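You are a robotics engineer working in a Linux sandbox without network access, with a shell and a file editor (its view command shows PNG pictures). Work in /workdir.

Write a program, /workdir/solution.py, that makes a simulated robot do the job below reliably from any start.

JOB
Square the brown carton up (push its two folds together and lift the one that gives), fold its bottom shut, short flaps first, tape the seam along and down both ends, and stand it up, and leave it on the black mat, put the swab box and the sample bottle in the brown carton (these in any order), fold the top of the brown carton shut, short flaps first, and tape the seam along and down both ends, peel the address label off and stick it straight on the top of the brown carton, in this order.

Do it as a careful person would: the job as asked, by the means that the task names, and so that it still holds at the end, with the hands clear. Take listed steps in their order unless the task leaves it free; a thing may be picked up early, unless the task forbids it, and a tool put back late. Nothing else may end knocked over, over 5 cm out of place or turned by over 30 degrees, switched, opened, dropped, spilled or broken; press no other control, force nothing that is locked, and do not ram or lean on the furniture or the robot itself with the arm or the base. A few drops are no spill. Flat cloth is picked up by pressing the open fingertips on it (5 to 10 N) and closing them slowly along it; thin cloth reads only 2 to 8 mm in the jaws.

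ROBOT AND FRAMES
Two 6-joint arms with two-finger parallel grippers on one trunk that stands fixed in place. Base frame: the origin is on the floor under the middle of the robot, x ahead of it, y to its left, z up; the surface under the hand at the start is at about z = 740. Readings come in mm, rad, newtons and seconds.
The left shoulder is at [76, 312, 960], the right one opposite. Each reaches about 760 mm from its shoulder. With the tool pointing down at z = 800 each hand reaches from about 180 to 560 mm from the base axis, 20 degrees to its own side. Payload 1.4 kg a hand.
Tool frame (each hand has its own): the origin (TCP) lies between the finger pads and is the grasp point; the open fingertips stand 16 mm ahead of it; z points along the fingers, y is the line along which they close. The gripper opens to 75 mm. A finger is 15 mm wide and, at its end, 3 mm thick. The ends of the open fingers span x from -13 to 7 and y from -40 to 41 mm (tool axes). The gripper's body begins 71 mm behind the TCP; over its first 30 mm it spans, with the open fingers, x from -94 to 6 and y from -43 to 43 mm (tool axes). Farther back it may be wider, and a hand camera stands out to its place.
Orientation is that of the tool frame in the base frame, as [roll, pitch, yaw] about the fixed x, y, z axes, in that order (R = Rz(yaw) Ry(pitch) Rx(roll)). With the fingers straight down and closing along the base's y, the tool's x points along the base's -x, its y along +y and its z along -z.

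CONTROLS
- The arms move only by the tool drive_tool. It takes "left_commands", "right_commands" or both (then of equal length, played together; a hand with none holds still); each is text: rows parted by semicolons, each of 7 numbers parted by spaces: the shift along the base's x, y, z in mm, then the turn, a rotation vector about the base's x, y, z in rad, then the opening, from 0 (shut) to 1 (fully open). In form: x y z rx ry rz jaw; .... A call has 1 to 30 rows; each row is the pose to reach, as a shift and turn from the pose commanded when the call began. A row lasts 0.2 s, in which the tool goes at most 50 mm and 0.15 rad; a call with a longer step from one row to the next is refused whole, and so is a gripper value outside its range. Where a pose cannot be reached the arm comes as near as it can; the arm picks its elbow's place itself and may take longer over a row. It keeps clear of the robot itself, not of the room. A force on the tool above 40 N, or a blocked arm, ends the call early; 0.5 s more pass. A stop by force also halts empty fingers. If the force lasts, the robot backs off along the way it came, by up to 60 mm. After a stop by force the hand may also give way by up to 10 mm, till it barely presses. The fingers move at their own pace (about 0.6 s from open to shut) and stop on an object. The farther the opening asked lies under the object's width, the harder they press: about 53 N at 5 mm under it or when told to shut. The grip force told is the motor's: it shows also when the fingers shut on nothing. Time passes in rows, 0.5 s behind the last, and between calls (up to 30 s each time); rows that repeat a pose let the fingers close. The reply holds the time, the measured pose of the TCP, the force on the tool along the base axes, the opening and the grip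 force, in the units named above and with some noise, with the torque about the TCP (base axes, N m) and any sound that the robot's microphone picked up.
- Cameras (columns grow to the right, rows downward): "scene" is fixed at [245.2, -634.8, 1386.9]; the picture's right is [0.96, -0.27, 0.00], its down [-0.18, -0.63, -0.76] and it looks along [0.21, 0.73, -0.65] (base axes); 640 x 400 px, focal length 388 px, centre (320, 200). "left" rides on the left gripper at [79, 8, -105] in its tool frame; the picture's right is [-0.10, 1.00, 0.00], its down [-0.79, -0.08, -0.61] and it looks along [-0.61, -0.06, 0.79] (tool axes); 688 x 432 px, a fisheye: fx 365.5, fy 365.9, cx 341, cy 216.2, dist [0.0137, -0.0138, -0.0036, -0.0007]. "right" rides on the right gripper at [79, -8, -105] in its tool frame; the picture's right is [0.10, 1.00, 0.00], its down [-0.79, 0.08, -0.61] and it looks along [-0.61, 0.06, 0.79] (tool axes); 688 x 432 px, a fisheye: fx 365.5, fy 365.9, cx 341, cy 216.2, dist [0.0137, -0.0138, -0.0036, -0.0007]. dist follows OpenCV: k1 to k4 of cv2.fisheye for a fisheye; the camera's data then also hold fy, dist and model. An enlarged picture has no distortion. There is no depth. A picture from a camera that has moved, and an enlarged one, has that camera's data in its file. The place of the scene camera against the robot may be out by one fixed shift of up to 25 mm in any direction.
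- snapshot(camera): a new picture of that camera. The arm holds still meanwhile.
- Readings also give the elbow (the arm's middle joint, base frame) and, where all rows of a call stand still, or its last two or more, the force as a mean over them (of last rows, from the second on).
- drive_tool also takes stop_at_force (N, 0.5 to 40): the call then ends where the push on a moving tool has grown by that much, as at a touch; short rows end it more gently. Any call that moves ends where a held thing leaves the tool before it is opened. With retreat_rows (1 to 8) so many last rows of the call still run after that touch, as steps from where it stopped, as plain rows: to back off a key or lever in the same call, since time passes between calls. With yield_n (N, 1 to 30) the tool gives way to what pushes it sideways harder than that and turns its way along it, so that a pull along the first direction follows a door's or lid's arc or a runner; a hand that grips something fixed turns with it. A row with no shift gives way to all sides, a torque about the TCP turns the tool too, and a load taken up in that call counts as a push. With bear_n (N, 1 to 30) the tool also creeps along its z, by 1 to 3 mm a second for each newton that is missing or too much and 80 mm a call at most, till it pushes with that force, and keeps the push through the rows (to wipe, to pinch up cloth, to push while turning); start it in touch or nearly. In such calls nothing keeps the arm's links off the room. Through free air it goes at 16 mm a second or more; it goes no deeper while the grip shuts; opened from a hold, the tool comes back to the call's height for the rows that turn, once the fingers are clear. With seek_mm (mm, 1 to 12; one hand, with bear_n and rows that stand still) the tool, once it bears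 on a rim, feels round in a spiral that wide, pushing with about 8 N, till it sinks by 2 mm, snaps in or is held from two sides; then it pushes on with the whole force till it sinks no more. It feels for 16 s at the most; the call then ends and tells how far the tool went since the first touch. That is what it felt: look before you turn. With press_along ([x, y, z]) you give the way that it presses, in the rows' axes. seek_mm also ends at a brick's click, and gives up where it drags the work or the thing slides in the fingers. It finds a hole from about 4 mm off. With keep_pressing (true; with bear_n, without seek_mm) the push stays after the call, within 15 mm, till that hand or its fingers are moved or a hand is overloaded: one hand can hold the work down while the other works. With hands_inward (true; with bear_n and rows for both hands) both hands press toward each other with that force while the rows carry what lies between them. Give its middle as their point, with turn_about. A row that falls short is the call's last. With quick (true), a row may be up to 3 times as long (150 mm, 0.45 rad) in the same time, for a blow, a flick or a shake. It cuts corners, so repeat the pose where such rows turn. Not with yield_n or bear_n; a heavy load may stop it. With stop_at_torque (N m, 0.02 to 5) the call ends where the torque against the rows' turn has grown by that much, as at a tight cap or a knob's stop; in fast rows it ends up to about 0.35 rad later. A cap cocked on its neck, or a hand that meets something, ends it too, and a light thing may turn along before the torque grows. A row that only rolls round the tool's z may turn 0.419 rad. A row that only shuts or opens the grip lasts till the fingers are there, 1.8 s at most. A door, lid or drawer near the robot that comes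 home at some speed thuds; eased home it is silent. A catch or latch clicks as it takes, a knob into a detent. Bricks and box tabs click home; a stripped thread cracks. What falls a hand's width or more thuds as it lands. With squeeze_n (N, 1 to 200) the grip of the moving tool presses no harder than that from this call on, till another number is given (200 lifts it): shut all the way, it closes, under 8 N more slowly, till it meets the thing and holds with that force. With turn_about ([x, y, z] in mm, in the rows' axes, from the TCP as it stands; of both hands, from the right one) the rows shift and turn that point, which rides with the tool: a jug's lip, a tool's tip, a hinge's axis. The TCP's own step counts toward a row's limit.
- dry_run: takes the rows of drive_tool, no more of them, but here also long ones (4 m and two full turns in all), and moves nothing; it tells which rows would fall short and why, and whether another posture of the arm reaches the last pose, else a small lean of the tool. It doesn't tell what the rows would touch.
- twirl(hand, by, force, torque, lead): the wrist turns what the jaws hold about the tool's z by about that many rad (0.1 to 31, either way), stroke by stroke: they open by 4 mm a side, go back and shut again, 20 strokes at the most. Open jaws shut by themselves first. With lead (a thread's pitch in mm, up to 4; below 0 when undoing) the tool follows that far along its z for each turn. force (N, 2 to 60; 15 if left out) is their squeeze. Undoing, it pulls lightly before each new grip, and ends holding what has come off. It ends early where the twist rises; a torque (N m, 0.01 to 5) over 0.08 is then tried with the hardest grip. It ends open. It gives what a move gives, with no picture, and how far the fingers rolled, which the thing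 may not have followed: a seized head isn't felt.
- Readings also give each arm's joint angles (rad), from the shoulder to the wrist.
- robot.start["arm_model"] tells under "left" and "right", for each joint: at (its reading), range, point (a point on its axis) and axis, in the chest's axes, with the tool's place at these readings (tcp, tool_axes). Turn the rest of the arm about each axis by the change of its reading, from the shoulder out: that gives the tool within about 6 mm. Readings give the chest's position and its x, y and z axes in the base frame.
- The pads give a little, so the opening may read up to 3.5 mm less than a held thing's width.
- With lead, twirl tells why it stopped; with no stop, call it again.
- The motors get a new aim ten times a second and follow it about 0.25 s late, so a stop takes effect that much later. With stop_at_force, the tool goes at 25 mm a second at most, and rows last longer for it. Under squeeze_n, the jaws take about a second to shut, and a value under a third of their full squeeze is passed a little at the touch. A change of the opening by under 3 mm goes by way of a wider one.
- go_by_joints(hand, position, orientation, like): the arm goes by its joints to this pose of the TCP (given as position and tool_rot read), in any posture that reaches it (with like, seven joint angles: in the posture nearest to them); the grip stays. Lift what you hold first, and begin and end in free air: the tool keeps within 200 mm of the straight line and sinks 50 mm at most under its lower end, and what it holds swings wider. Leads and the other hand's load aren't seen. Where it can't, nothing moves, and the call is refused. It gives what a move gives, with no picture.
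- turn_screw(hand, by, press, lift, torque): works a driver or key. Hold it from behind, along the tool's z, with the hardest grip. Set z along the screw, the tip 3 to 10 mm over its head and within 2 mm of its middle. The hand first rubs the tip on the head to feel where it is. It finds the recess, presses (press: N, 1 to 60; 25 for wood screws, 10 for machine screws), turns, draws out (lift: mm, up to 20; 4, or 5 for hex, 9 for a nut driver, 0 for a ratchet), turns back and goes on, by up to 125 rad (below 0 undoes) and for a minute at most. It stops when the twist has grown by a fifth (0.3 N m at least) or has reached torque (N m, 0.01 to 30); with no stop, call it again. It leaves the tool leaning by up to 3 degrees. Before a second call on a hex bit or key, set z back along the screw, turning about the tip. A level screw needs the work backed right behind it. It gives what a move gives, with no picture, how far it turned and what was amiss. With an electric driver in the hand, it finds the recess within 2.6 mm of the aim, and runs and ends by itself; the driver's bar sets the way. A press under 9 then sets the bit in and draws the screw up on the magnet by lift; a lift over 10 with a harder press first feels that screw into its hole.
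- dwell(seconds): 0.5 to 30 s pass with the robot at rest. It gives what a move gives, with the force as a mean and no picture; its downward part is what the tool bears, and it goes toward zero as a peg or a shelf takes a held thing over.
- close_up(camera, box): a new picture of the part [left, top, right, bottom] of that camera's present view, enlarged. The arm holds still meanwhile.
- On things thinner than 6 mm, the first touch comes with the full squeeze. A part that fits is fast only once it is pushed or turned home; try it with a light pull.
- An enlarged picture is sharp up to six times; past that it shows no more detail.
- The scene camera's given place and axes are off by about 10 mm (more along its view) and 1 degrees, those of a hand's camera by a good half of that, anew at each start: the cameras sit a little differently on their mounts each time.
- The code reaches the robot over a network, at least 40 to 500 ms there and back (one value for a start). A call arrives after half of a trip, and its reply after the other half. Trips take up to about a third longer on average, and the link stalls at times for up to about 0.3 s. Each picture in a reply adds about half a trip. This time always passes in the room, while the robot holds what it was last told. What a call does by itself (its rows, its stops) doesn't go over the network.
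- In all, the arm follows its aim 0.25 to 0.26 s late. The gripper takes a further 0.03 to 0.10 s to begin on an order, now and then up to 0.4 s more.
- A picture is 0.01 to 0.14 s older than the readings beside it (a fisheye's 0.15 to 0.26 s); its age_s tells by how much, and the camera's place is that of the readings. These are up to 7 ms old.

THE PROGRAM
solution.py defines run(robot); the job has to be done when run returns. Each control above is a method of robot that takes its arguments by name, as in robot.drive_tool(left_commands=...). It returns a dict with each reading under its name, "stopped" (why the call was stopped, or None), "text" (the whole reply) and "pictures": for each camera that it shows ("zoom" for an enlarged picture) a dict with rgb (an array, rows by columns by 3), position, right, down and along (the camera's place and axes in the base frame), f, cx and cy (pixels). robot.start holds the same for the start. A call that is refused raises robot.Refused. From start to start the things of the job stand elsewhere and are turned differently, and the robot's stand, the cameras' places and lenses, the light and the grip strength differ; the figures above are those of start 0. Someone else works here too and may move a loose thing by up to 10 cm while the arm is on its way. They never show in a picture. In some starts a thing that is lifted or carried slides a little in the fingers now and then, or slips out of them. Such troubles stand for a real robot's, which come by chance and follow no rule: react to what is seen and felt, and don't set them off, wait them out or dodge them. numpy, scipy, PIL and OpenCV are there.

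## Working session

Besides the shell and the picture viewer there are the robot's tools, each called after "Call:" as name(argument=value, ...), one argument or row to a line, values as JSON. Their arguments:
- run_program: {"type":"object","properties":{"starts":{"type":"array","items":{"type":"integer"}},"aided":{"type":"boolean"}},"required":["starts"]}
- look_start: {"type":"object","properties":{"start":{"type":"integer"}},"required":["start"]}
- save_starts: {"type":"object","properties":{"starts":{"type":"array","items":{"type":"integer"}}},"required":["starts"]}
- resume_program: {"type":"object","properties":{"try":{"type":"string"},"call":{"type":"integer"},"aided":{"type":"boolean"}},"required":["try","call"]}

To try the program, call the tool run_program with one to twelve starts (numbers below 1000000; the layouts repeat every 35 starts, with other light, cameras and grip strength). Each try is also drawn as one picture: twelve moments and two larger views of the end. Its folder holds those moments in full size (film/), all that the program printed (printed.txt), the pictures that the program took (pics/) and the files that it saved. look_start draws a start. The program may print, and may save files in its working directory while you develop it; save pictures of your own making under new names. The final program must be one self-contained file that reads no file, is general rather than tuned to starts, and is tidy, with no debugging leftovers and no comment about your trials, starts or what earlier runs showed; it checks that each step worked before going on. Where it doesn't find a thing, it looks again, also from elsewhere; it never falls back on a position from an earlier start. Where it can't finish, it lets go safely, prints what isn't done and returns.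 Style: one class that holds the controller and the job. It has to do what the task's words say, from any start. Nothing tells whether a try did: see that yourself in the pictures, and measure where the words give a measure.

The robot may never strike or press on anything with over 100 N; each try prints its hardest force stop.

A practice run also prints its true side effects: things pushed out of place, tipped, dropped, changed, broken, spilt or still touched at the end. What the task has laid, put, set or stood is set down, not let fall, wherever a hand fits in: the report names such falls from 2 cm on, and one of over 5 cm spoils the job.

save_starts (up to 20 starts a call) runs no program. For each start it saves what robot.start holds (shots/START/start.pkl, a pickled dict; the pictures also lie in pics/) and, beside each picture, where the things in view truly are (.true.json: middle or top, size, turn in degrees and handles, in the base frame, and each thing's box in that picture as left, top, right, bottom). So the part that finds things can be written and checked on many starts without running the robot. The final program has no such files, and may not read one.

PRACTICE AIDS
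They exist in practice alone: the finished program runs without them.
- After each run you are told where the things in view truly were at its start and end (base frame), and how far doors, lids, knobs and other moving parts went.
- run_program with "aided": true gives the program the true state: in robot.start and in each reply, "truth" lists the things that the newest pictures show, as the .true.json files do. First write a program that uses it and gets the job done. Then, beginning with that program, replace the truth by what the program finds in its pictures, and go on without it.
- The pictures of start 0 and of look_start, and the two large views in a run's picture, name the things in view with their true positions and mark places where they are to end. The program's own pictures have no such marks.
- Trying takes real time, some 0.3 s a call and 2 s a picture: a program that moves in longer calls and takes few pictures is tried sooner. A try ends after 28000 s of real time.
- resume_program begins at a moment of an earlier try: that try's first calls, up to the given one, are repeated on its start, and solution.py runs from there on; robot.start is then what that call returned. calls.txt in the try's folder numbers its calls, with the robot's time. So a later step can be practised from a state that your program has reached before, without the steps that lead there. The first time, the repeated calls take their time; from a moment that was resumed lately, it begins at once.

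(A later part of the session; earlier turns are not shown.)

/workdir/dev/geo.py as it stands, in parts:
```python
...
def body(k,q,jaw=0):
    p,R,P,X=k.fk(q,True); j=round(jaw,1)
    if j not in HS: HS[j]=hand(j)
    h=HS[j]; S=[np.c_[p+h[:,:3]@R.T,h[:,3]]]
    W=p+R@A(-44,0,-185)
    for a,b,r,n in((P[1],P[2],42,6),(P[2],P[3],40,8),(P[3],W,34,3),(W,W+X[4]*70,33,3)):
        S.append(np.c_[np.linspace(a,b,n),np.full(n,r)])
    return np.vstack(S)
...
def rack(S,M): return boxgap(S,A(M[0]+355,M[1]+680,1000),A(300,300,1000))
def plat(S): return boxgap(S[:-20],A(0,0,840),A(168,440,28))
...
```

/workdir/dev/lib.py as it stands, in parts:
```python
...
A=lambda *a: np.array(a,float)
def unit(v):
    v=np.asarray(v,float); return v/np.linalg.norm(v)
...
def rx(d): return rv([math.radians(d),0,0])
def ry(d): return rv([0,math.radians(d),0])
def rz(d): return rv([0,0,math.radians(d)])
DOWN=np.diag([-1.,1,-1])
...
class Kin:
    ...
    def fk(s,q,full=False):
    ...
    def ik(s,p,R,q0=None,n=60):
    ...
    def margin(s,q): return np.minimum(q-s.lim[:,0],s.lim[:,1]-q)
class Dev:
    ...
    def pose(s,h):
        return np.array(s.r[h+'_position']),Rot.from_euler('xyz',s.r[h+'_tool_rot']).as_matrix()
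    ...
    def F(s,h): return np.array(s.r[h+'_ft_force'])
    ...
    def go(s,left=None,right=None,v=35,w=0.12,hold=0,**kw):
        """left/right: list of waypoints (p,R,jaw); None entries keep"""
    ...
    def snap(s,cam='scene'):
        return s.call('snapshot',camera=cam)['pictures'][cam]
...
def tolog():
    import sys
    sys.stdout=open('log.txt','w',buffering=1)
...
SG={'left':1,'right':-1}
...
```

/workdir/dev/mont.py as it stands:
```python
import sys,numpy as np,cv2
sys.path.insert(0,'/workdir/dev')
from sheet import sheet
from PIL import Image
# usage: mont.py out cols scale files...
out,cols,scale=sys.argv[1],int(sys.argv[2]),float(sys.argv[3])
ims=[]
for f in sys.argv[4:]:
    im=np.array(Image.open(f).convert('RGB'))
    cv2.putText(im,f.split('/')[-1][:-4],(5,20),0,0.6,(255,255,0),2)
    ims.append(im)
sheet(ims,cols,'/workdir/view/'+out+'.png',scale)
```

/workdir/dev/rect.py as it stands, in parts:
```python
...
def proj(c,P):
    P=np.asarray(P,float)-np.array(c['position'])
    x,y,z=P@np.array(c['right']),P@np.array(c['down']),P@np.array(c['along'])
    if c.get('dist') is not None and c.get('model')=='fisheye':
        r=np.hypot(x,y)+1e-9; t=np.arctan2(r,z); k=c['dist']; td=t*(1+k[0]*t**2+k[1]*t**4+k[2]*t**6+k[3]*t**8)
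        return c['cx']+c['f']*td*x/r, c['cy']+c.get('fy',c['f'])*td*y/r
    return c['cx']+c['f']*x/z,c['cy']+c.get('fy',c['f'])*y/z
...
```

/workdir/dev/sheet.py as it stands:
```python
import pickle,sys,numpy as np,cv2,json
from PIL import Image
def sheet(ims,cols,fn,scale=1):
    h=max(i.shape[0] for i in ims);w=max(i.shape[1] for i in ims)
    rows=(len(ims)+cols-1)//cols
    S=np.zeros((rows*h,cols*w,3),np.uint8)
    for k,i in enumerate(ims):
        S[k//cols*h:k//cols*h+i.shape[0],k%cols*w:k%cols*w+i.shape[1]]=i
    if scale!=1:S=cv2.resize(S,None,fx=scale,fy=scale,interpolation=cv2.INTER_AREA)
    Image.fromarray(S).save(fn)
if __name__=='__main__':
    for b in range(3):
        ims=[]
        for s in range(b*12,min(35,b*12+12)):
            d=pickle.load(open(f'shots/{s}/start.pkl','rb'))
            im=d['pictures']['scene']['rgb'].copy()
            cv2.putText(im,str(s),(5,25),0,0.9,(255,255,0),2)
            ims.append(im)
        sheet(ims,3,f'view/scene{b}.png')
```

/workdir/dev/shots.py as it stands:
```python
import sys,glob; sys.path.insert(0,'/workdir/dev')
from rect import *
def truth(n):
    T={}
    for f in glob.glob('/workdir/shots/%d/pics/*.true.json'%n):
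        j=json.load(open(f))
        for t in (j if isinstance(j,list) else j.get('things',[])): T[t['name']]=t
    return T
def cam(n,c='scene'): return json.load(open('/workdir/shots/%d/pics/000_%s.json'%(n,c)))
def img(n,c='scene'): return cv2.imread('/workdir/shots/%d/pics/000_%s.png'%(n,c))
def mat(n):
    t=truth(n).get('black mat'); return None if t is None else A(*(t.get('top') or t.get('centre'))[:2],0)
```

Call:
resume_program(
  try="runs/048_start3",
  call=186,
  aided=true,
)

```text
start 3: the program ran to its end; ended at 540 s after 25 calls; force stops 0; side effects: none; picture: runs/049_start3/film.png
truly, at the start (base frame, mm): brown carton middle [380.0, 70.0, 744.0], turned -90.0 degrees; black mat top [385.0, 0.0, 742.0], turned -90.0 degrees; swab box middle [307.0, 259.0, 760.0], turned 50.0 degrees; brown carton inside top [335.0, 70.0, 815.0], turned -90.0 degrees; sample bottle middle [425.0, 329.0, 777.0], turned 29.0 degrees; address label middle [540.0, 275.0, 815.0], turned -90.0 degrees; brown carton back bottom flap middle [294.0, -70.0, 753.0], turned to 0.0 degrees (shut 90.0, open 0.0); brown carton front bottom flap middle [294.0, 70.0, 744.0], turned to 0.0 degrees (shut 90.0, open 0.0); brown carton right bottom flap middle [298.0, -100.0, 746.0], turned to -0.0 degrees (shut 90.0, open 0.0); brown carton left bottom flap middle [298.0, 100.0, 750.0], turned to 0.0 degrees (shut 90.0, open 0.0); brown carton back wall middle [380.0, -70.0, 753.0], turned to 178.0 degrees (shut 90.0, open 0.0); brown carton right wall middle [380.0, -100.0, 746.0], turned to 2.0 degrees (shut 90.0, open 0.0); brown carton left wall middle [380.0, 100.0, 750.0], turned to 2.0 degrees (shut 90.0, open 0.0); brown carton back top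 flap middle [466.0, -70.0, 753.0], turned to 0.0 degrees (shut 90.0, open 0.0); brown carton left top flap middle [462.0, 100.0, 750.0], turned to 0.0 degrees (shut 90.0, open 0.0); brown carton right top flap middle [462.0, -100.0, 746.0], turned to -0.0 degrees (shut 90.0, open 0.0)
truly, at the end (base frame, mm): brown carton middle [337.0, 39.0, 863.0], turned -90.0 degrees; swab box middle [307.0, 261.0, 760.0], turned 49.0 degrees; brown carton inside top [408.0, 39.0, 908.0], turned -90.0 degrees; sample bottle middle [425.0, 329.0, 777.0], turned 29.0 degrees; address label middle [403.0, 25.0, 916.0], turned -178.0 degrees; brown carton left bottom flap middle [408.0, 104.0, 905.0], turned to 98.8 degrees (shut 90.0, open 0.0); brown carton right bottom flap middle [409.0, -29.0, 905.0], turned to 97.7 degrees (shut 90.0, open 0.0); brown carton left wall middle [409.0, 139.0, 863.0], turned to 88.7 degrees (shut 90.0, open 0.0); brown carton right wall middle [408.0, -64.0, 863.0], turned to 88.7 degrees (shut 90.0, open 0.0); brown carton front bottom flap middle [372.0, 39.0, 914.0], turned to 90.8 degrees (shut 90.0, open 0.0); brown carton back bottom flap middle [445.0, 36.0, 914.0], turned to 89.8 degrees (shut 90.0, open 0.0); brown carton left top flap middle [409.0, 139.0, 781.0], turned to 0.9 degrees (shut 90.0, open 0.0); brown carton back wall middle [480.0, 36.0, 863.0], turned to 91.3 degrees (shut 90.0, open 0.0); brown carton right top flap middle [408.0, -64.0, 781.0], turned to 0.2 degrees (shut 90.0, open 0.0); brown carton front top flap middle [340.0, 39.0, 777.0], turned to 5.0 degrees (shut 90.0, open 0.0); brown carton back top flap middle [480.0, 36.0, 777.0], turned to -0.0 degrees (shut 90.0, open 0.0)
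truly, parts that move: brown carton back bottom flap turns from 90 (shut) to 0 (open) degrees: 0 at the start, 0 to 89.9 on the way, 89.8 at the end; brown carton front bottom flap turns from 90 (shut) to 0 (open) degrees: 0 at the start, 0 to 90.8 on the way, 90.8 at the end; brown carton right bottom flap turns from 90 (shut) to 0 (open) degrees: -0 at the start, -0 to 97.7 on the way, 97.7 at the end; brown carton left bottom flap turns from 90 (shut) to 0 (open) degrees: 0 at the start, 0 to 98.8 on the way, 98.8 at the end; brown carton back wall turns from 90 (shut) to 0 (open) degrees: 178 at the start, 91.3 to 178 on the way, 91.3 at the end; brown carton right wall turns from 90 (shut) to 0 (open) degrees: 2 at the start, 2 to 88.7 on the way, 88.7 at the end; brown carton left wall turns from 90 (shut) to 0 (open) degrees: 2 at the start, 2 to 88.7 on the way, 88.7 at the end; brown carton back top flap turns from 90 (shut) to 0 (open) degrees: 0 at the start, -0.1 to 0 on the way, -0 at the end
```

```bash
cd /workdir; C=3 S=0.7 K=7 ./last
```

```text
/workdir/runs/049_start3
over 187 [407.4 -26.4 999.5] [ 0.1 -0.8 -0.7] 0.3 [404.0, -67.0, 966.0] -178.0 43 [929.0, 1003.0] True [339.0, -42.0, 863.0]
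near 191 [411.3 -25.7 980. ] [-2.   1.1 -0.6] 0.3 [409.0, -68.0, 950.0] -178.0 39 [915.0, 984.0] True [339.0, -42.0, 863.0]
50 192 [408.8 -22.3 965.4] [-0.2  0.6  1. ] 0.3 [406.0, -70.0, 942.0] -178.0 29 [915.0, 969.0] True [339.0, -42.0, 863.0]
35 193 [409.  -15.7 949.6] [ 0.1 -0.5  0.5] 0.3 [406.0, -66.0, 935.0] -178.0 19 [915.0, 954.0] True [339.0, -42.0, 863.0]
20 195 [409.4  -8.7 934.7] [-1.6  0.1  0.4] 0.3 [406.0, -60.0, 927.0] -178.0 5 [915.0, 939.0] True [339.0, -42.0, 863.0]
8 196 [408.6  -6.7 929.5] [-0.6 -0.5  3.3] 0.3 [405.0, -58.0, 925.0] -178.0 2 [915.0, 934.0] True [339.0, -42.0, 863.0]
SAVED laid call 197
pressed 199 [408.6  -6.7 929.4] [-1.7  1.4  3.1] 0.3 [405.0, -58.0, 925.0] -178.0 2 [915.0, 934.0] True [339.0, -42.0, 863.0]
open 200 [408.7  -5.9 925.6] [-1.2  0.   0.5] 8.1 [405.0, -57.0, 921.0] -178.0 2 [915.0, 926.0] True [339.0, -42.0, 863.0]
50 202 [409.8   7.4 923.7] [ 2.1 -0.7 -1.2] 8.1 [405.0, -56.0, 916.0] -178.0 2 [915.0, 917.0] True [339.0, -42.0, 863.0]
65 203 [410.1  23.5 924.9] [ 1.  -0.2 -1. ] 8.1 [405.0, -56.0, 916.0] -178.0 2 [915.0, 917.0] True [339.0, -42.0, 863.0]
85 204 [409.2  43.2 929. ] [-0.7 -0.4 -0.2] 8.1 [405.0, -56.0, 916.0] -178.0 2 [915.0, 917.0] True [339.0, -42.0, 863.0]
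110 205 [409.2  68.5 942.8] [ 0.6 -0.4 -1.6] 8.1 [405.0, -56.0, 916.0] -178.0 2 [915.0, 917.0] True [339.0, -42.0, 863.0]
SAVED free call 206
wiped 208 [378.4 187.3 974.1] [-0.6  0.4 -0.2] 8.1 [403.0, 26.0, 916.0] -178.0 2 [915.0, 917.0] True [337.0, 40.0, 863.0]
end 210 [378.4 187.3 974.1] [-0.2 -0.9 -0.9] 8.1 [403.0, 25.0, 916.0] -178.0 2 [915.0, 917.0] True [337.0, 39.0, 863.0]
```

View /workdir/view/a.png

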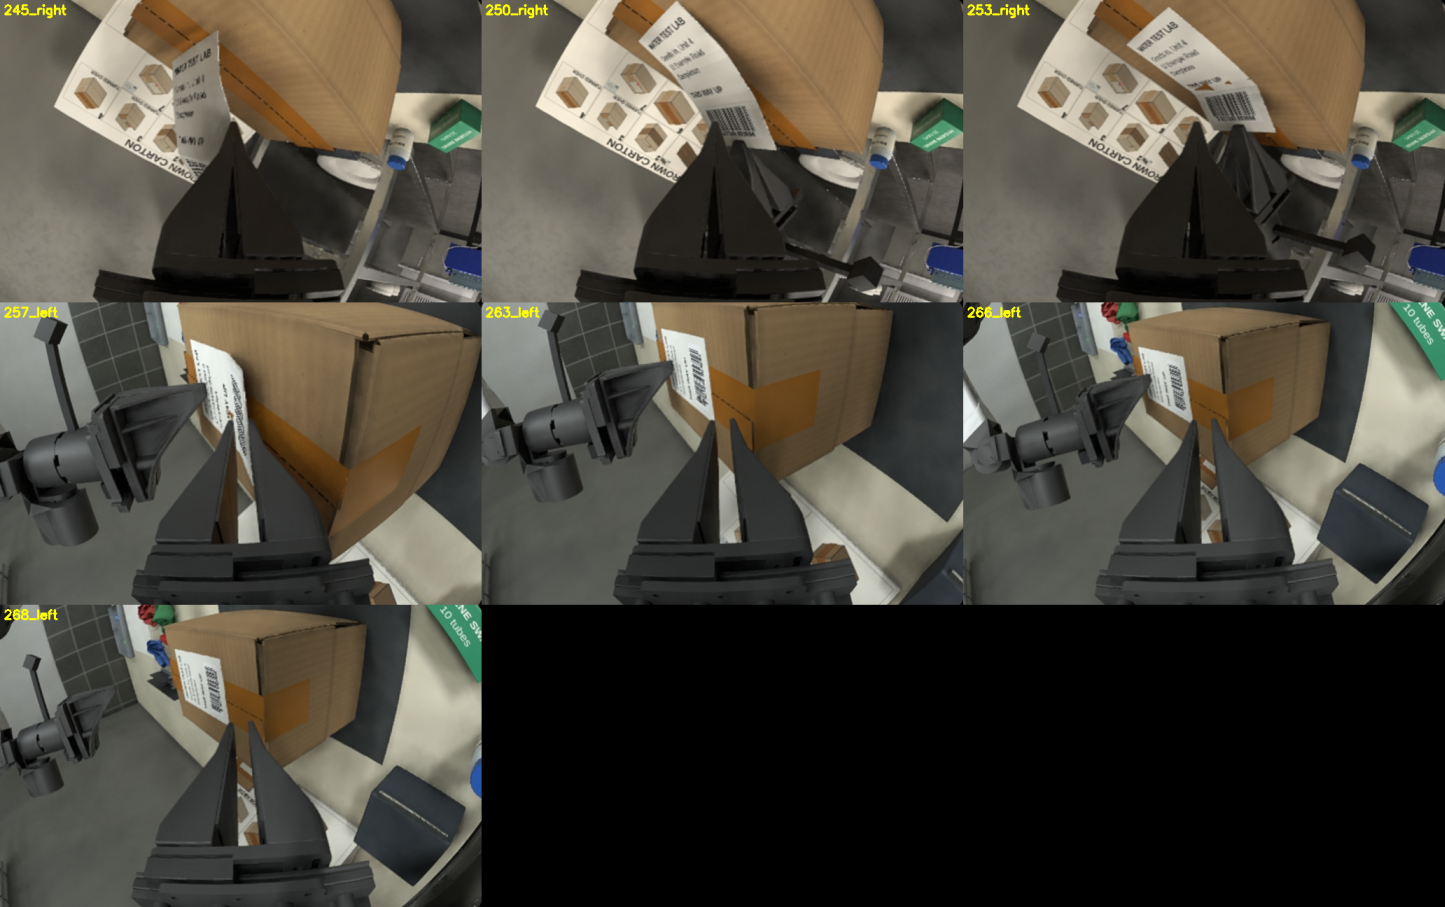

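```bash
cd /workdir
cat dev/rect.py; cat shots/3/pics/000_left.json; python3 - <<'E'
import sys; sys.path.insert(0,'/workdir/dev')
from shots import *
from lib import *
for n,c in((3,'left'),(4,'right'),(4,'scene')):
    j=json.load(open('/workdir/shots/%d/pics/000_%s.true.json'%(n,c))); C=cam(n,c)
    for t in (j if isinstance(j,list) else j['things']):
        if 'size' in t and 'box' in t:
            s=A(*(t['size']+[0])[:3]); ctr=A(*(t.get('centre') or t['top']))
            P=np.array([ctr+rz(t['yaw'])@(s/2*A(a,b,e)) for a in(-1,1) for b in(-1,1) for e in(-1,1)])
            u=proj(C,P); print(n,c,t['name'],t['box'],np.r_[u.min(0),u.max(0)])
E
```

```text
import sys,json,pickle,cv2,numpy as np
sys.path.insert(0,'/workdir/dev')
from lib import *
def proj(c,P):
    P=np.asarray(P,float)-np.array(c['position'])
    x,y,z=P@np.array(c['right']),P@np.array(c['down']),P@np.array(c['along'])
    if c.get('dist') is not None and c.get('model')=='fisheye':
        r=np.hypot(x,y)+1e-9; t=np.arctan2(r,z); k=c['dist']; td=t*(1+k[0]*t**2+k[1]*t**4+k[2]*t**6+k[3]*t**8)
        return c['cx']+c['f']*td*x/r, c['cy']+c.get('fy',c['f'])*td*y/r
    return c['cx']+c['f']*x/z,c['cy']+c.get('fy',c['f'])*y/z
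def rect(png,org,ax,ay,w,h,s=3,g=20):
    c=json.load(open(png[:-4]+'.json')); im=cv2.imread(png)
    us,vs=np.meshgrid(np.arange(w[0],w[1],1/s),np.arange(h[0],h[1],1/s))
    u,v=proj(c,org+us[...,None]*ax+vs[...,None]*ay)
    o=cv2.remap(im,u.astype('f4'),v.astype('f4'),cv2.INTER_CUBIC)
    o=np.clip(255*(o/255.)**.7,0,255).astype('u1')
    for a in range(int(np.ceil(w[0]/g))*g,w[1],g):
        x=int((a-w[0])*s); cv2.line(o,(x,0),(x,o.shape[0]),(0,255,255) if a==0 else (160,160,0),1); cv2.putText(o,str(a),(x+2,12),0,.4,(0,0,255),1)
    for a in range(int(np.ceil(h[0]/g))*g,h[1],g):
        x=int((a-h[0])*s); cv2.line(o,(0,x),(o.shape[1],x),(0,255,255) if a==0 else (160,160,0),1); cv2.putText(o,str(a),(2,x-2),0,.4,(0,0,255),1)
    return o
{"position": [232.7, 247.7, 1079.4], "right": [0.0992, 0.9951, 0.002], "down": [0.7875, -0.0798, 0.6112], "along": [0.6083, -0.059, -0.7915], "f": 365.5, "cx": 341.0, "cy": 216.2, "fy": 365.9, "dist": [0.0137, -0.0138, -0.0036, -0.0007], "model": "fisheye", "age_s": 0.228}Traceback (most recent call last):
  File "<stdin>", line 10, in <module>
AttributeError: 'tuple' object has no attribute 'min'
```

```bash
cd /workdir; python3 - <<'E'
import sys; sys.path.insert(0,'/workdir/dev')
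from shots import *
from lib import *
for n,c in((3,'left'),(4,'right'),(4,'scene'),(9,'left')):
    j=json.load(open('/workdir/shots/%d/pics/000_%s.true.json'%(n,c))); C=cam(n,c)
    for t in (j if isinstance(j,list) else j['things']):
        if 'size' in t and 'box' in t:
            s=A(*(t['size']+[0])[:3]); ctr=A(*(t.get('centre') or t['top']))
            P=np.array([ctr+rz(t['yaw'])@(s/2*A(a,b,e)) for a in(-1,1) for b in(-1,1) for e in(-1,1)])
            u=np.array(proj(C,P)).T; print(n,c,t['name'],t['box'],np.r_[u.min(0),u.max(0)])
E
python3 dev/mont.py a 3 0.7 shots/{4,9,16}/pics/000_{scene,left,right}.png
```

```text
3 left brown carton [130, 71, 289, 170] [101.2  86.5 287.2 195.2]
3 left swab box [292, -9, 431, 104] [294.1   1.6 428.7 116.7]
3 left sample bottle [412, 128, 469, 201] [404.9 131.  481.3 224.6]
3 left address label [354, 234, 429, 307] [354.7 246.5 430.3 320.3]
4 right brown carton [286, 103, 423, 191] [259.  103.6 417.5 252.5]
4 right swab box [496, 179, 576, 259] [489.2 185.6 569.5 262.5]
4 right sample bottle [562, 116, 621, 178] [553.2 118.3 615.8 190. ]
4 right address label [506, 290, 525, 316] [470.2 294.1 519.  345.2]
4 right red tape gun [65, 80, 198, 283] [ 39.6  73.4 206.3 291.9]
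4 scene swab box [223, 164, 267, 191] [227.7 166.2 272.2 192.7]
4 scene address label [274, 132, 325, 164] [279.4 133.7 330.2 166.3]
4 scene red tape gun [286, 302, 428, 400] [272.6 278.5 437.4 424. ]
9 left brown carton [-14, 195, 67, 250] [ -7.6 220.9  89.3 272.1]
9 left swab box [99, 219, 185, 289] [121.4 236.  204.5 305.8]
9 left sample bottle [77, 160, 136, 228] [ 85. 175. 158. 255.]
9 left address label [121, 311, 133, 321] [147.2 326.9 221.5 370.1]
9 left red tape gun [-68, 214, -20, 304] [-83.8 200.   21.7 327.9]
```

View /workdir/view/a.png

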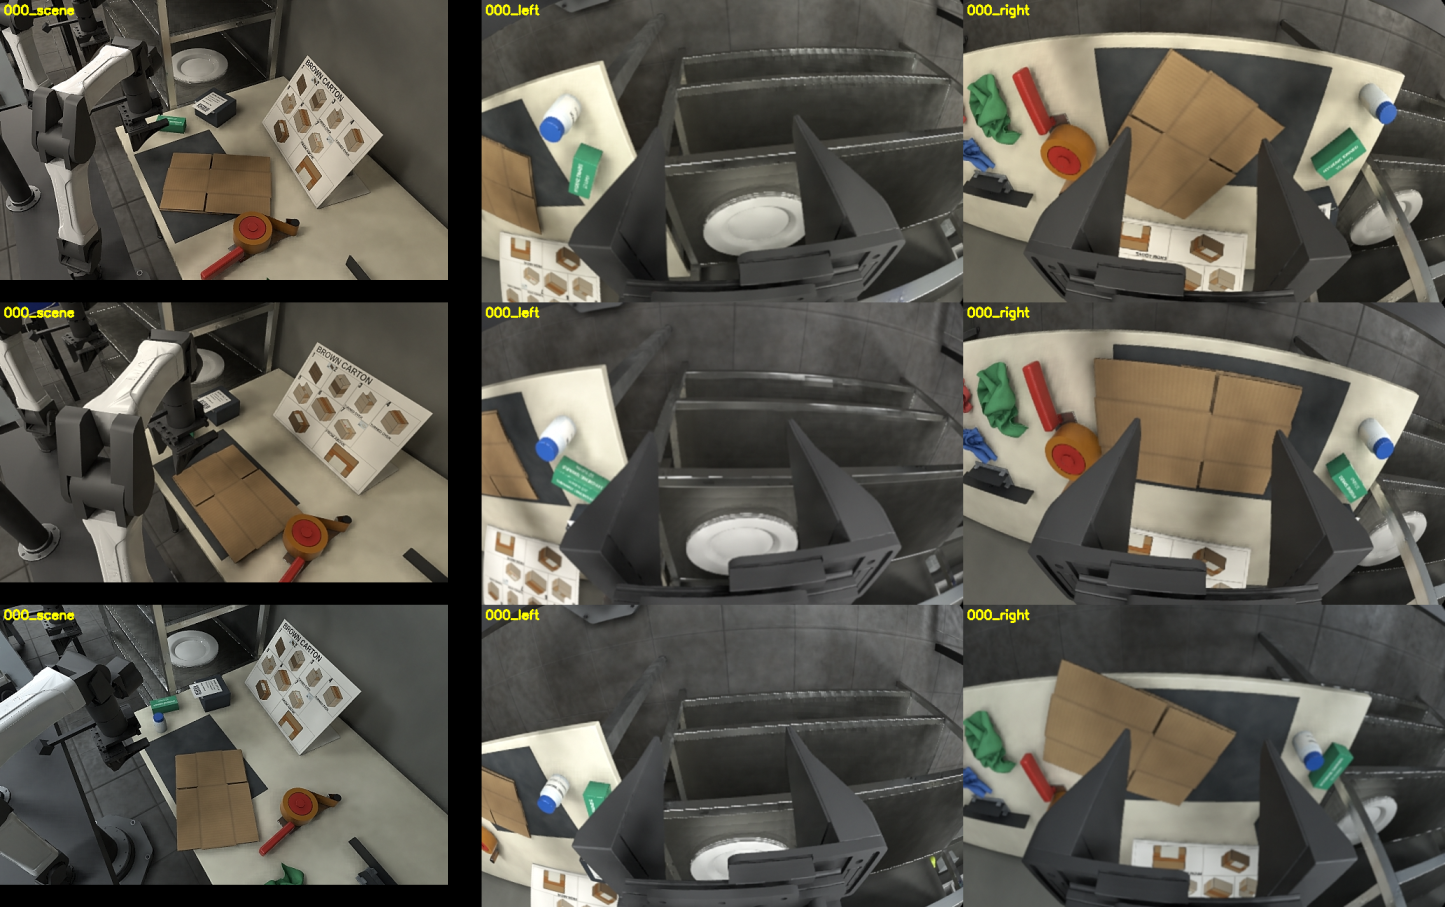

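```bash
cd /workdir; cat > solution.py <<'E'
import sys; sys.path.insert(0,'/workdir/dev')
from geo import *
def run(robot):
    tolog()
    d=Dev(robot); d.strict=0
    M=None
    for h in H:
        if 'black mat' not in d.T: d.go(left=(A(330,250,960),DOWN,1)); d.snap('left'); d.snap('scene')
    M=A(*d.T['black mat']['top']); data=[]; rng=np.random.default_rng(1)
    def jgo(h,q):
        k=d.kin[h]; q0=d.q(h); n=int(np.abs(q-q0).max()/.1)+2
        return d.go(**{h:[k.fk(q0+(q-q0)*f)+(1,) for f in np.linspace(0,1,n)[1:]]},v=45,w=.14,hold=1)
    park={'left':A(.9,.15,1.5,1.0,1.57,0),'right':A(-.9,.15,1.5,1.0,1.57,0)}
    for h in H: print(d.kin[h].lim, d.kin[h].fk(park[h])[0])
    jgo('right',park['right'])
    for h in H:
        s=SG[h]; k=d.kin[h]; n=0
        while n<16:
            p=A(M[0]+rng.uniform(-170,30),M[1]+s*rng.uniform(-40,190),rng.uniform(860,980))
            R=rz(rng.uniform(-100,100))@ry(-rng.uniform(-10,60))@rx(rng.uniform(-35,35))@DOWN
            q,e=k.ik(p,R,d.q(h))
            if e>1 or k.margin(q).min()<.08: continue
            c=p+R@A(79,0,-105); a=R@A(-.61,0,.79); a2=R@A(-.3,0,.95)
            if unit(M-c)@a2<.85: continue
            q0=d.q(h); B=np.vstack([body(k,q0+(q-q0)*f,1) for f in np.linspace(0,1,8)])
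            if (B[:,2]-B[:,3]).min()<835 or rack(B,M)<30 or (B[:,0]+B[:,3]).max()>M[0]+200 or plat(body(k,q,1))<20: continue
            r=jgo(h,q); pic=d.snap(h); n+=1
            data.append(dict(h=h,q=d.q(h),pose=d.pose(h),q0=q0,F=d.F(h),M=d.r[h+'_ft_torque'],pic=pic))
        jgo(h,park[h])
    pickle.dump(dict(data=data,kin=d.kin,T=d.T,scene=d.snap('scene'),model=robot.start['arm_model']),open('cal.pkl','wb'))
E
```

```text
(no output)
```

Call:
run_program(
  starts=[9,4,14],
  aided=true,
)

```text
start 9: the program ran to its end; ended at 114 s after 68 calls; force stops 0; side effects: none; picture: runs/050_start9/film.png
truly, at the start (base frame, mm): brown carton middle [437.0, -39.0, 744.0], turned -91.0 degrees; black mat top [435.0, -50.0, 742.0], turned -90.0 degrees; swab box middle [478.0, 220.0, 760.0], turned -127.0 degrees; brown carton inside top [392.0, -38.0, 815.0], turned -91.0 degrees; sample bottle middle [366.0, 220.0, 777.0], turned 110.0 degrees; address label middle [590.0, 225.0, 815.0], turned -90.0 degrees; brown carton front bottom flap middle [351.0, -37.0, 744.0], turned to 0.0 degrees (shut 90.0, open 0.0); brown carton left bottom flap middle [355.0, -7.0, 750.0], turned to 0.0 degrees (shut 90.0, open 0.0); brown carton back bottom flap middle [348.0, -177.0, 753.0], turned to 0.0 degrees (shut 90.0, open 0.0); brown carton left wall middle [438.0, -9.0, 750.0], turned to 2.0 degrees (shut 90.0, open 0.0); brown carton back wall middle [435.0, -179.0, 753.0], turned to 178.0 degrees (shut 90.0, open 0.0); brown carton right wall middle [434.0, -209.0, 746.0], turned to 2.0 degrees (shut 90.0, open 0.0); brown carton left top flap middle [520.0, -10.0, 750.0], turned to 0.0 degrees (shut 90.0, open 0.0); brown carton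 front top flap middle [523.0, -40.0, 744.0], turned to 0.0 degrees (shut 90.0, open 0.0); brown carton back top flap middle [521.0, -180.0, 753.0], turned to 0.0 degrees (shut 90.0, open 0.0); red tape gun middle [464.0, -348.0, 769.0], turned 11.0 degrees
truly, at the end (base frame, mm): black mat top [435.0, -50.0, 742.0], turned -90.0 degrees; swab box middle [478.0, 220.0, 760.0], turned -127.0 degrees; brown carton inside top [392.0, -38.0, 815.0], turned -91.0 degrees; sample bottle middle [366.0, 220.0, 777.0], turned 110.0 degrees; address label middle [590.0, 225.0, 815.0], turned -90.0 degrees; brown carton left bottom flap middle [355.0, -7.0, 750.0], turned to 0.0 degrees (shut 90.0, open 0.0); green tea towel middle [408.0, -526.0, 757.0]; brown carton front bottom flap middle [351.0, -37.0, 744.0], turned to 0.0 degrees (shut 90.0, open 0.0); red cloth middle [377.0, -712.0, 757.0]; brown carton left wall middle [438.0, -9.0, 750.0], turned to 2.0 degrees (shut 90.0, open 0.0); brown carton back bottom flap middle [348.0, -177.0, 753.0], turned to 0.0 degrees (shut 90.0, open 0.0); brown carton right bottom flap middle [352.0, -207.0, 746.0], turned to -0.0 degrees (shut 90.0, open 0.0); brown carton left top flap middle [520.0, -10.0, 750.0], turned to 0.0 degrees (shut 90.0, open 0.0); brown carton back wall middle [435.0, -179.0, 753.0], turned to 178.0 degrees (shut 90.0, open 0.0); blue cloth middle [534.0, -689.0, 757.0]; brown carton front top flap middle [523.0, -40.0, 744.0], turned to 0.0 degrees (shut 90.0, open 0.0)
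truly, parts that move: brown carton front bottom flap turns from 90 (shut) to 0 (open) degrees: 0 at the start, 0 to 0 on the way, 0 at the end; brown carton left bottom flap turns from 90 (shut) to 0 (open) degrees: 0 at the start, 0 to 0 on the way, 0 at the end; brown carton back bottom flap turns from 90 (shut) to 0 (open) degrees: 0 at the start, 0 to 0 on the way, 0 at the end; brown carton left wall turns from 90 (shut) to 0 (open) degrees: 2 at the start, 2 to 2 on the way, 2 at the end; brown carton back wall turns from 90 (shut) to 0 (open) degrees: 178 at the start, 178 to 178 on the way, 178 at the end; brown carton right wall turns from 90 (shut) to 0 (open) degrees: 2 at the start, 2 to 2 on the way, 2 at the end; brown carton left top flap turns from 90 (shut) to 0 (open) degrees: 0 at the start, 0 to 0 on the way, 0 at the end; brown carton front top flap turns from 90 (shut) to 0 (open) degrees: 0 at the start, 0 to 0 on the way, 0 at the end

start 4: the program ran to its end; ended at 125 s after 69 calls; force stops 0; side effects: none; picture: runs/050_start4/film.png
truly, at the start (base frame, mm): brown carton middle [435.0, -67.0, 744.0], turned -32.0 degrees; black mat top [435.0, -50.0, 742.0], turned -90.0 degrees; swab box middle [457.0, 215.0, 760.0], turned 145.0 degrees; brown carton inside top [412.0, -105.0, 815.0], turned -32.0 degrees; sample bottle middle [325.0, 238.0, 777.0], turned 128.0 degrees; address label middle [610.0, 200.0, 815.0], turned -69.0 degrees; brown carton left bottom flap middle [366.0, -121.0, 750.0], turned to 0.0 degrees (shut 90.0, open 0.0); brown carton left wall middle [410.0, -51.0, 750.0], turned to 2.0 degrees (shut 90.0, open 0.0); brown carton front bottom flap middle [390.0, -140.0, 744.0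], turned to 0.0 degrees (shut 90.0, open 0.0); brown carton left top flap middle [453.0, 19.0, 750.0], turned to 0.0 degrees (shut 90.0, open 0.0); brown carton front top flap middle [481.0, 7.0, 744.0], turned to 0.0 degrees (shut 90.0, open 0.0); brown carton back bottom flap middle [509.0, -214.0, 753.0], turned to 0.0 degrees (shut 90.0, open 0.0); brown carton back wall middle [554.0, -140.0, 753.0], turned to 178.0 degrees (shut 90.0, open 0.0); red tape gun middle [458.0, -343.0, 769.0], turned 10.0 degrees; brown carton back top flap middle [600.0, -67.0, 753.0], turned to 0.0 degrees (shut 90.0, open 0.0)
truly, at the end (base frame, mm): brown carton middle [435.0, -67.0, 744.0], turned -32.0 degrees; black mat top [435.0, -50.0, 742.0], turned -90.0 degrees; swab box middle [457.0, 215.0, 760.0], turned 145.0 degrees; brown carton inside top [412.0, -105.0, 815.0], turned -32.0 degrees; sample bottle middle [325.0, 238.0, 777.0], turned 128.0 degrees; address label middle [610.0, 200.0, 815.0], turned -69.0 degrees; red cloth middle [377.0, -712.0, 757.0]; green tea towel middle [408.0, -526.0, 757.0]; brown carton left wall middle [410.0, -51.0, 750.0], turned to 2.0 degrees (shut 90.0, open 0.0); brown carton left bottom flap middle [366.0, -121.0, 750.0], turned to 0.0 degrees (shut 90.0, open 0.0); brown carton left top flap middle [453.0, 19.0, 750.0], turned to 0.0 degrees (shut 90.0, open 0.0); brown carton front bottom flap middle [390.0, -140.0, 744.0], turned to 0.0 degrees (shut 90.0, open 0.0); brown carton front top flap middle [481.0, 7.0, 744.0], turned to 0.0 degrees (shut 90.0, open 0.0); blue cloth middle [534.0, -689.0, 757.0]; brown carton back wall middle [554.0, -140.0, 753.0], turned to 178.0 degrees (shut 90.0, open 0.0); brown carton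 back bottom flap middle [509.0, -214.0, 753.0], turned to 0.0 degrees (shut 90.0, open 0.0)
truly, parts that move: brown carton left bottom flap turns from 90 (shut) to 0 (open) degrees: 0 at the start, 0 to 0 on the way, 0 at the end; brown carton left wall turns from 90 (shut) to 0 (open) degrees: 2 at the start, 2 to 2 on the way, 2 at the end; brown carton front bottom flap turns from 90 (shut) to 0 (open) degrees: 0 at the start, 0 to 0 on the way, 0 at the end; brown carton left top flap turns from 90 (shut) to 0 (open) degrees: 0 at the start, 0 to 0 on the way, 0 at the end; brown carton front top flap turns from 90 (shut) to 0 (open) degrees: 0 at the start, 0 to 0 on the way, 0 at the end; brown carton back bottom flap turns from 90 (shut) to 0 (open) degrees: 0 at the start, 0 to 0 on the way, 0 at the end; brown carton back wall turns from 90 (shut) to 0 (open) degrees: 178 at the start, 178 to 178 on the way, 178 at the end; brown carton back top flap turns from 90 (shut) to 0 (open) degrees: 0 at the start, 0 to 0 on the way, 0 at the end

start 14: the program ran to its end; ended at 89 s after 68 calls; force stops 0; side effects: none; picture: runs/050_start14/film.png
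truly, at the start (base frame, mm): brown carton middle [407.0, -12.0, 744.0], turned -57.0 degrees; black mat top [385.0, -50.0, 742.0], turned -90.0 degrees; swab box middle [442.0, 217.0, 760.0], turned 22.0 degrees; brown carton inside top [370.0, -36.0, 815.0], turned -57.0 degrees; sample bottle middle [310.0, 214.0, 777.0], turned 122.0 degrees; address label middle [550.0, 229.0, 815.0], turned -90.0 degrees; brown carton left bottom flap middle [322.0, -32.0, 750.0], turned to 0.0 degrees (shut 90.0, open 0.0); brown carton front bottom flap middle [335.0, -59.0, 744.0], turned to 0.0 degrees (shut 90.0, open 0.0); brown carton left wall middle [391.0, 13.0, 750.0], turned to 2.0 degrees (shut 90.0, open 0.0); brown carton back bottom flap middle [412.0, -176.0, 753.0], turned to 0.0 degrees (shut 90.0, open 0.0); brown carton back wall middle [484.0, -129.0, 753.0], turned to 178.0 degrees (shut 90.0, open 0.0); brown carton left top flap middle [459.0, 59.0, 750.0], turned to 0.0 degrees (shut 90.0, open 0.0); brown carton front top flap middle [479.0, 36.0, 744.0], turned to 0.0 degrees (shut 90.0, open 0.0); brown carton back top flap middle [556.0, -81.0, 753.0], turned to 0.0 degrees (shut 90.0, open 0.0); label feeder middle [576.0, 229.0, 777.0], turned -90.0 degrees; red tape gun middle [428.0, -369.0, 769.0], turned 4.0 degrees
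truly, at the end (base frame, mm): brown carton middle [407.0, -12.0, 744.0], turned -57.0 degrees; black mat top [385.0, -50.0, 742.0], turned -90.0 degrees; swab box middle [442.0, 217.0, 760.0], turned 22.0 degrees; brown carton inside top [370.0, -36.0, 815.0], turned -57.0 degrees; sample bottle middle [310.0, 214.0, 777.0], turned 122.0 degrees; address label middle [550.0, 229.0, 815.0], turned -90.0 degrees; brown carton front bottom flap middle [335.0, -59.0, 744.0], turned to 0.0 degrees (shut 90.0, open 0.0); brown carton back bottom flap middle [412.0, -176.0, 753.0], turned to 0.0 degrees (shut 90.0, open 0.0); brown carton left bottom flap middle [322.0, -32.0, 750.0], turned to 0.0 degrees (shut 90.0, open 0.0); brown carton right bottom flap middle [432.0, -199.0, 746.0], turned to -0.0 degrees (shut 90.0, open 0.0); brown carton left wall middle [391.0, 13.0, 750.0], turned to 2.0 degrees (shut 90.0, open 0.0); brown carton back wall middle [484.0, -129.0, 753.0], turned to 178.0 degrees (shut 90.0, open 0.0); red tape gun middle [428.0, -369.0, 769.0], turned 4.0 degrees; brown carton left top flap middle [459.0, 59.0, 750.0], turned to 0.0 degrees (shut 90.0, open 0.0); brown carton front top flap middle [479.0, 36.0, 744.0], turned to 0.0 degrees (shut 90.0, open 0.0); brown carton back top flap middle [556.0, -81.0, 753.0], turned to 0.0 degrees (shut 90.0, open 0.0)
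truly, parts that move: brown carton left bottom flap turns from 90 (shut) to 0 (open) degrees: 0 at the start, 0 to 0 on the way, 0 at the end; brown carton front bottom flap turns from 90 (shut) to 0 (open) degrees: 0 at the start, 0 to 0 on the way, 0 at the end; brown carton left wall turns from 90 (shut) to 0 (open) degrees: 2 at the start, 2 to 2 on the way, 2 at the end; brown carton back bottom flap turns from 90 (shut) to 0 (open) degrees: 0 at the start, 0 to 0 on the way, 0 at the end; brown carton back wall turns from 90 (shut) to 0 (open) degrees: 178 at the start, 178 to 178 on the way, 178 at the end; brown carton left top flap turns from 90 (shut) to 0 (open) degrees: 0 at the start, 0 to 0 on the way, 0 at the end; brown carton front top flap turns from 90 (shut) to 0 (open) degrees: 0 at the start, 0 to 0 on the way, 0 at the end; brown carton back top flap turns from 90 (shut) to 0 (open) degrees: 0 at the start, 0 to 0 on the way, 0 at the end
```

```bash
cd /workdir; C=6 S=0.36 K=30 ./last
```

```text
/workdir/runs/050_start14
[[-2.6  3. ]
 [-1.5  2.1]
 [ 0.   3.1]
 [-1.5  1.5]
 [ 0.   3.1]
 [-2.1  2.1]] [ 298.    -0.1 1028.8]
[[-2.6  3. ]
 [-1.5  2.1]
 [ 0.   3.1]
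 [-1.5  1.5]
 [ 0.   3.1]
 [-2.1  2.1]] [ 298.3 -600.1 1028.9]
   [37] right hand out of reach, approached as far as the arm can: row 8 (row 8: the arm would meet the other arm; short by 10.0 mm and 0.052 rad)
   [39] right hand out of reach, approached as far as the arm can: row 1 (row 1: the arm would meet the other arm; short by 14.0 mm and 0.087 rad)
   [41] right hand out of reach, approached as far as the arm can: row 1 (row 1: the arm would meet the other arm; short by 10.0 mm and 0.052 rad)
   [43] right hand out of reach, approached as far as the arm can: row 1 (row 1: the arm would meet the other arm; short by 16.0 mm and 0.087 rad)
   [45] right hand out of reach, approached as far as the arm can: row 1 (row 1: the arm would meet the other arm; short by 13.0 mm and 0.14 rad)
   [47] the right forearm leant on something, up to 4 N
   [49] right hand out of reach, approached as far as the arm can: row 1 (row 1: the arm would meet the other arm; short by 5.0 mm and 0.017 rad)
   [51] right hand out of reach, approached as far as the arm can: row 1 (row 1: the arm would meet the other arm; short by 13.0 mm and 0.105 rad)
   [53] right hand out of reach, approached as far as the arm can: row 1 (row 1: the arm would meet the other arm; short by 9.0 mm and 0.052 rad)
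   [55] right hand out of reach, approached as far as the arm can: row 1 (row 1: the arm would meet the other arm; short by 11.0 mm and 0.105 rad)
   [57] right hand out of reach, approached as far as the arm can: row 1 (row 1: the arm would meet the other arm; short by 10.0 mm and 0.105 rad)
   [61] right hand out of reach, approached as far as the arm can: row 9 (row 9: the arm would meet the other arm; short by 3.0 mm and 0.07 rad)
   [61] the right forearm leant on something, up to 9 N
   [63] right hand out of reach, approached as far as the arm can: row 1 (row 1: the arm would meet the other arm; short by 17.0 mm and 0.14 rad)
   [63] the right forearm leant on something, up to 7 N
   [65] right hand out of reach, approached as far as the arm can: row 1 (row 1: the arm would meet the other arm; short by 3.0 mm and 0.052 rad)
   [65] the right forearm leant on something, up to 6 N
   [67] right hand out of reach, approached as far as the arm can: row 1 (row 1: the arm would meet the other arm; short by 21.0 mm and 0.087 rad)
   [67] the right forearm leant on something, up to 5 N
```

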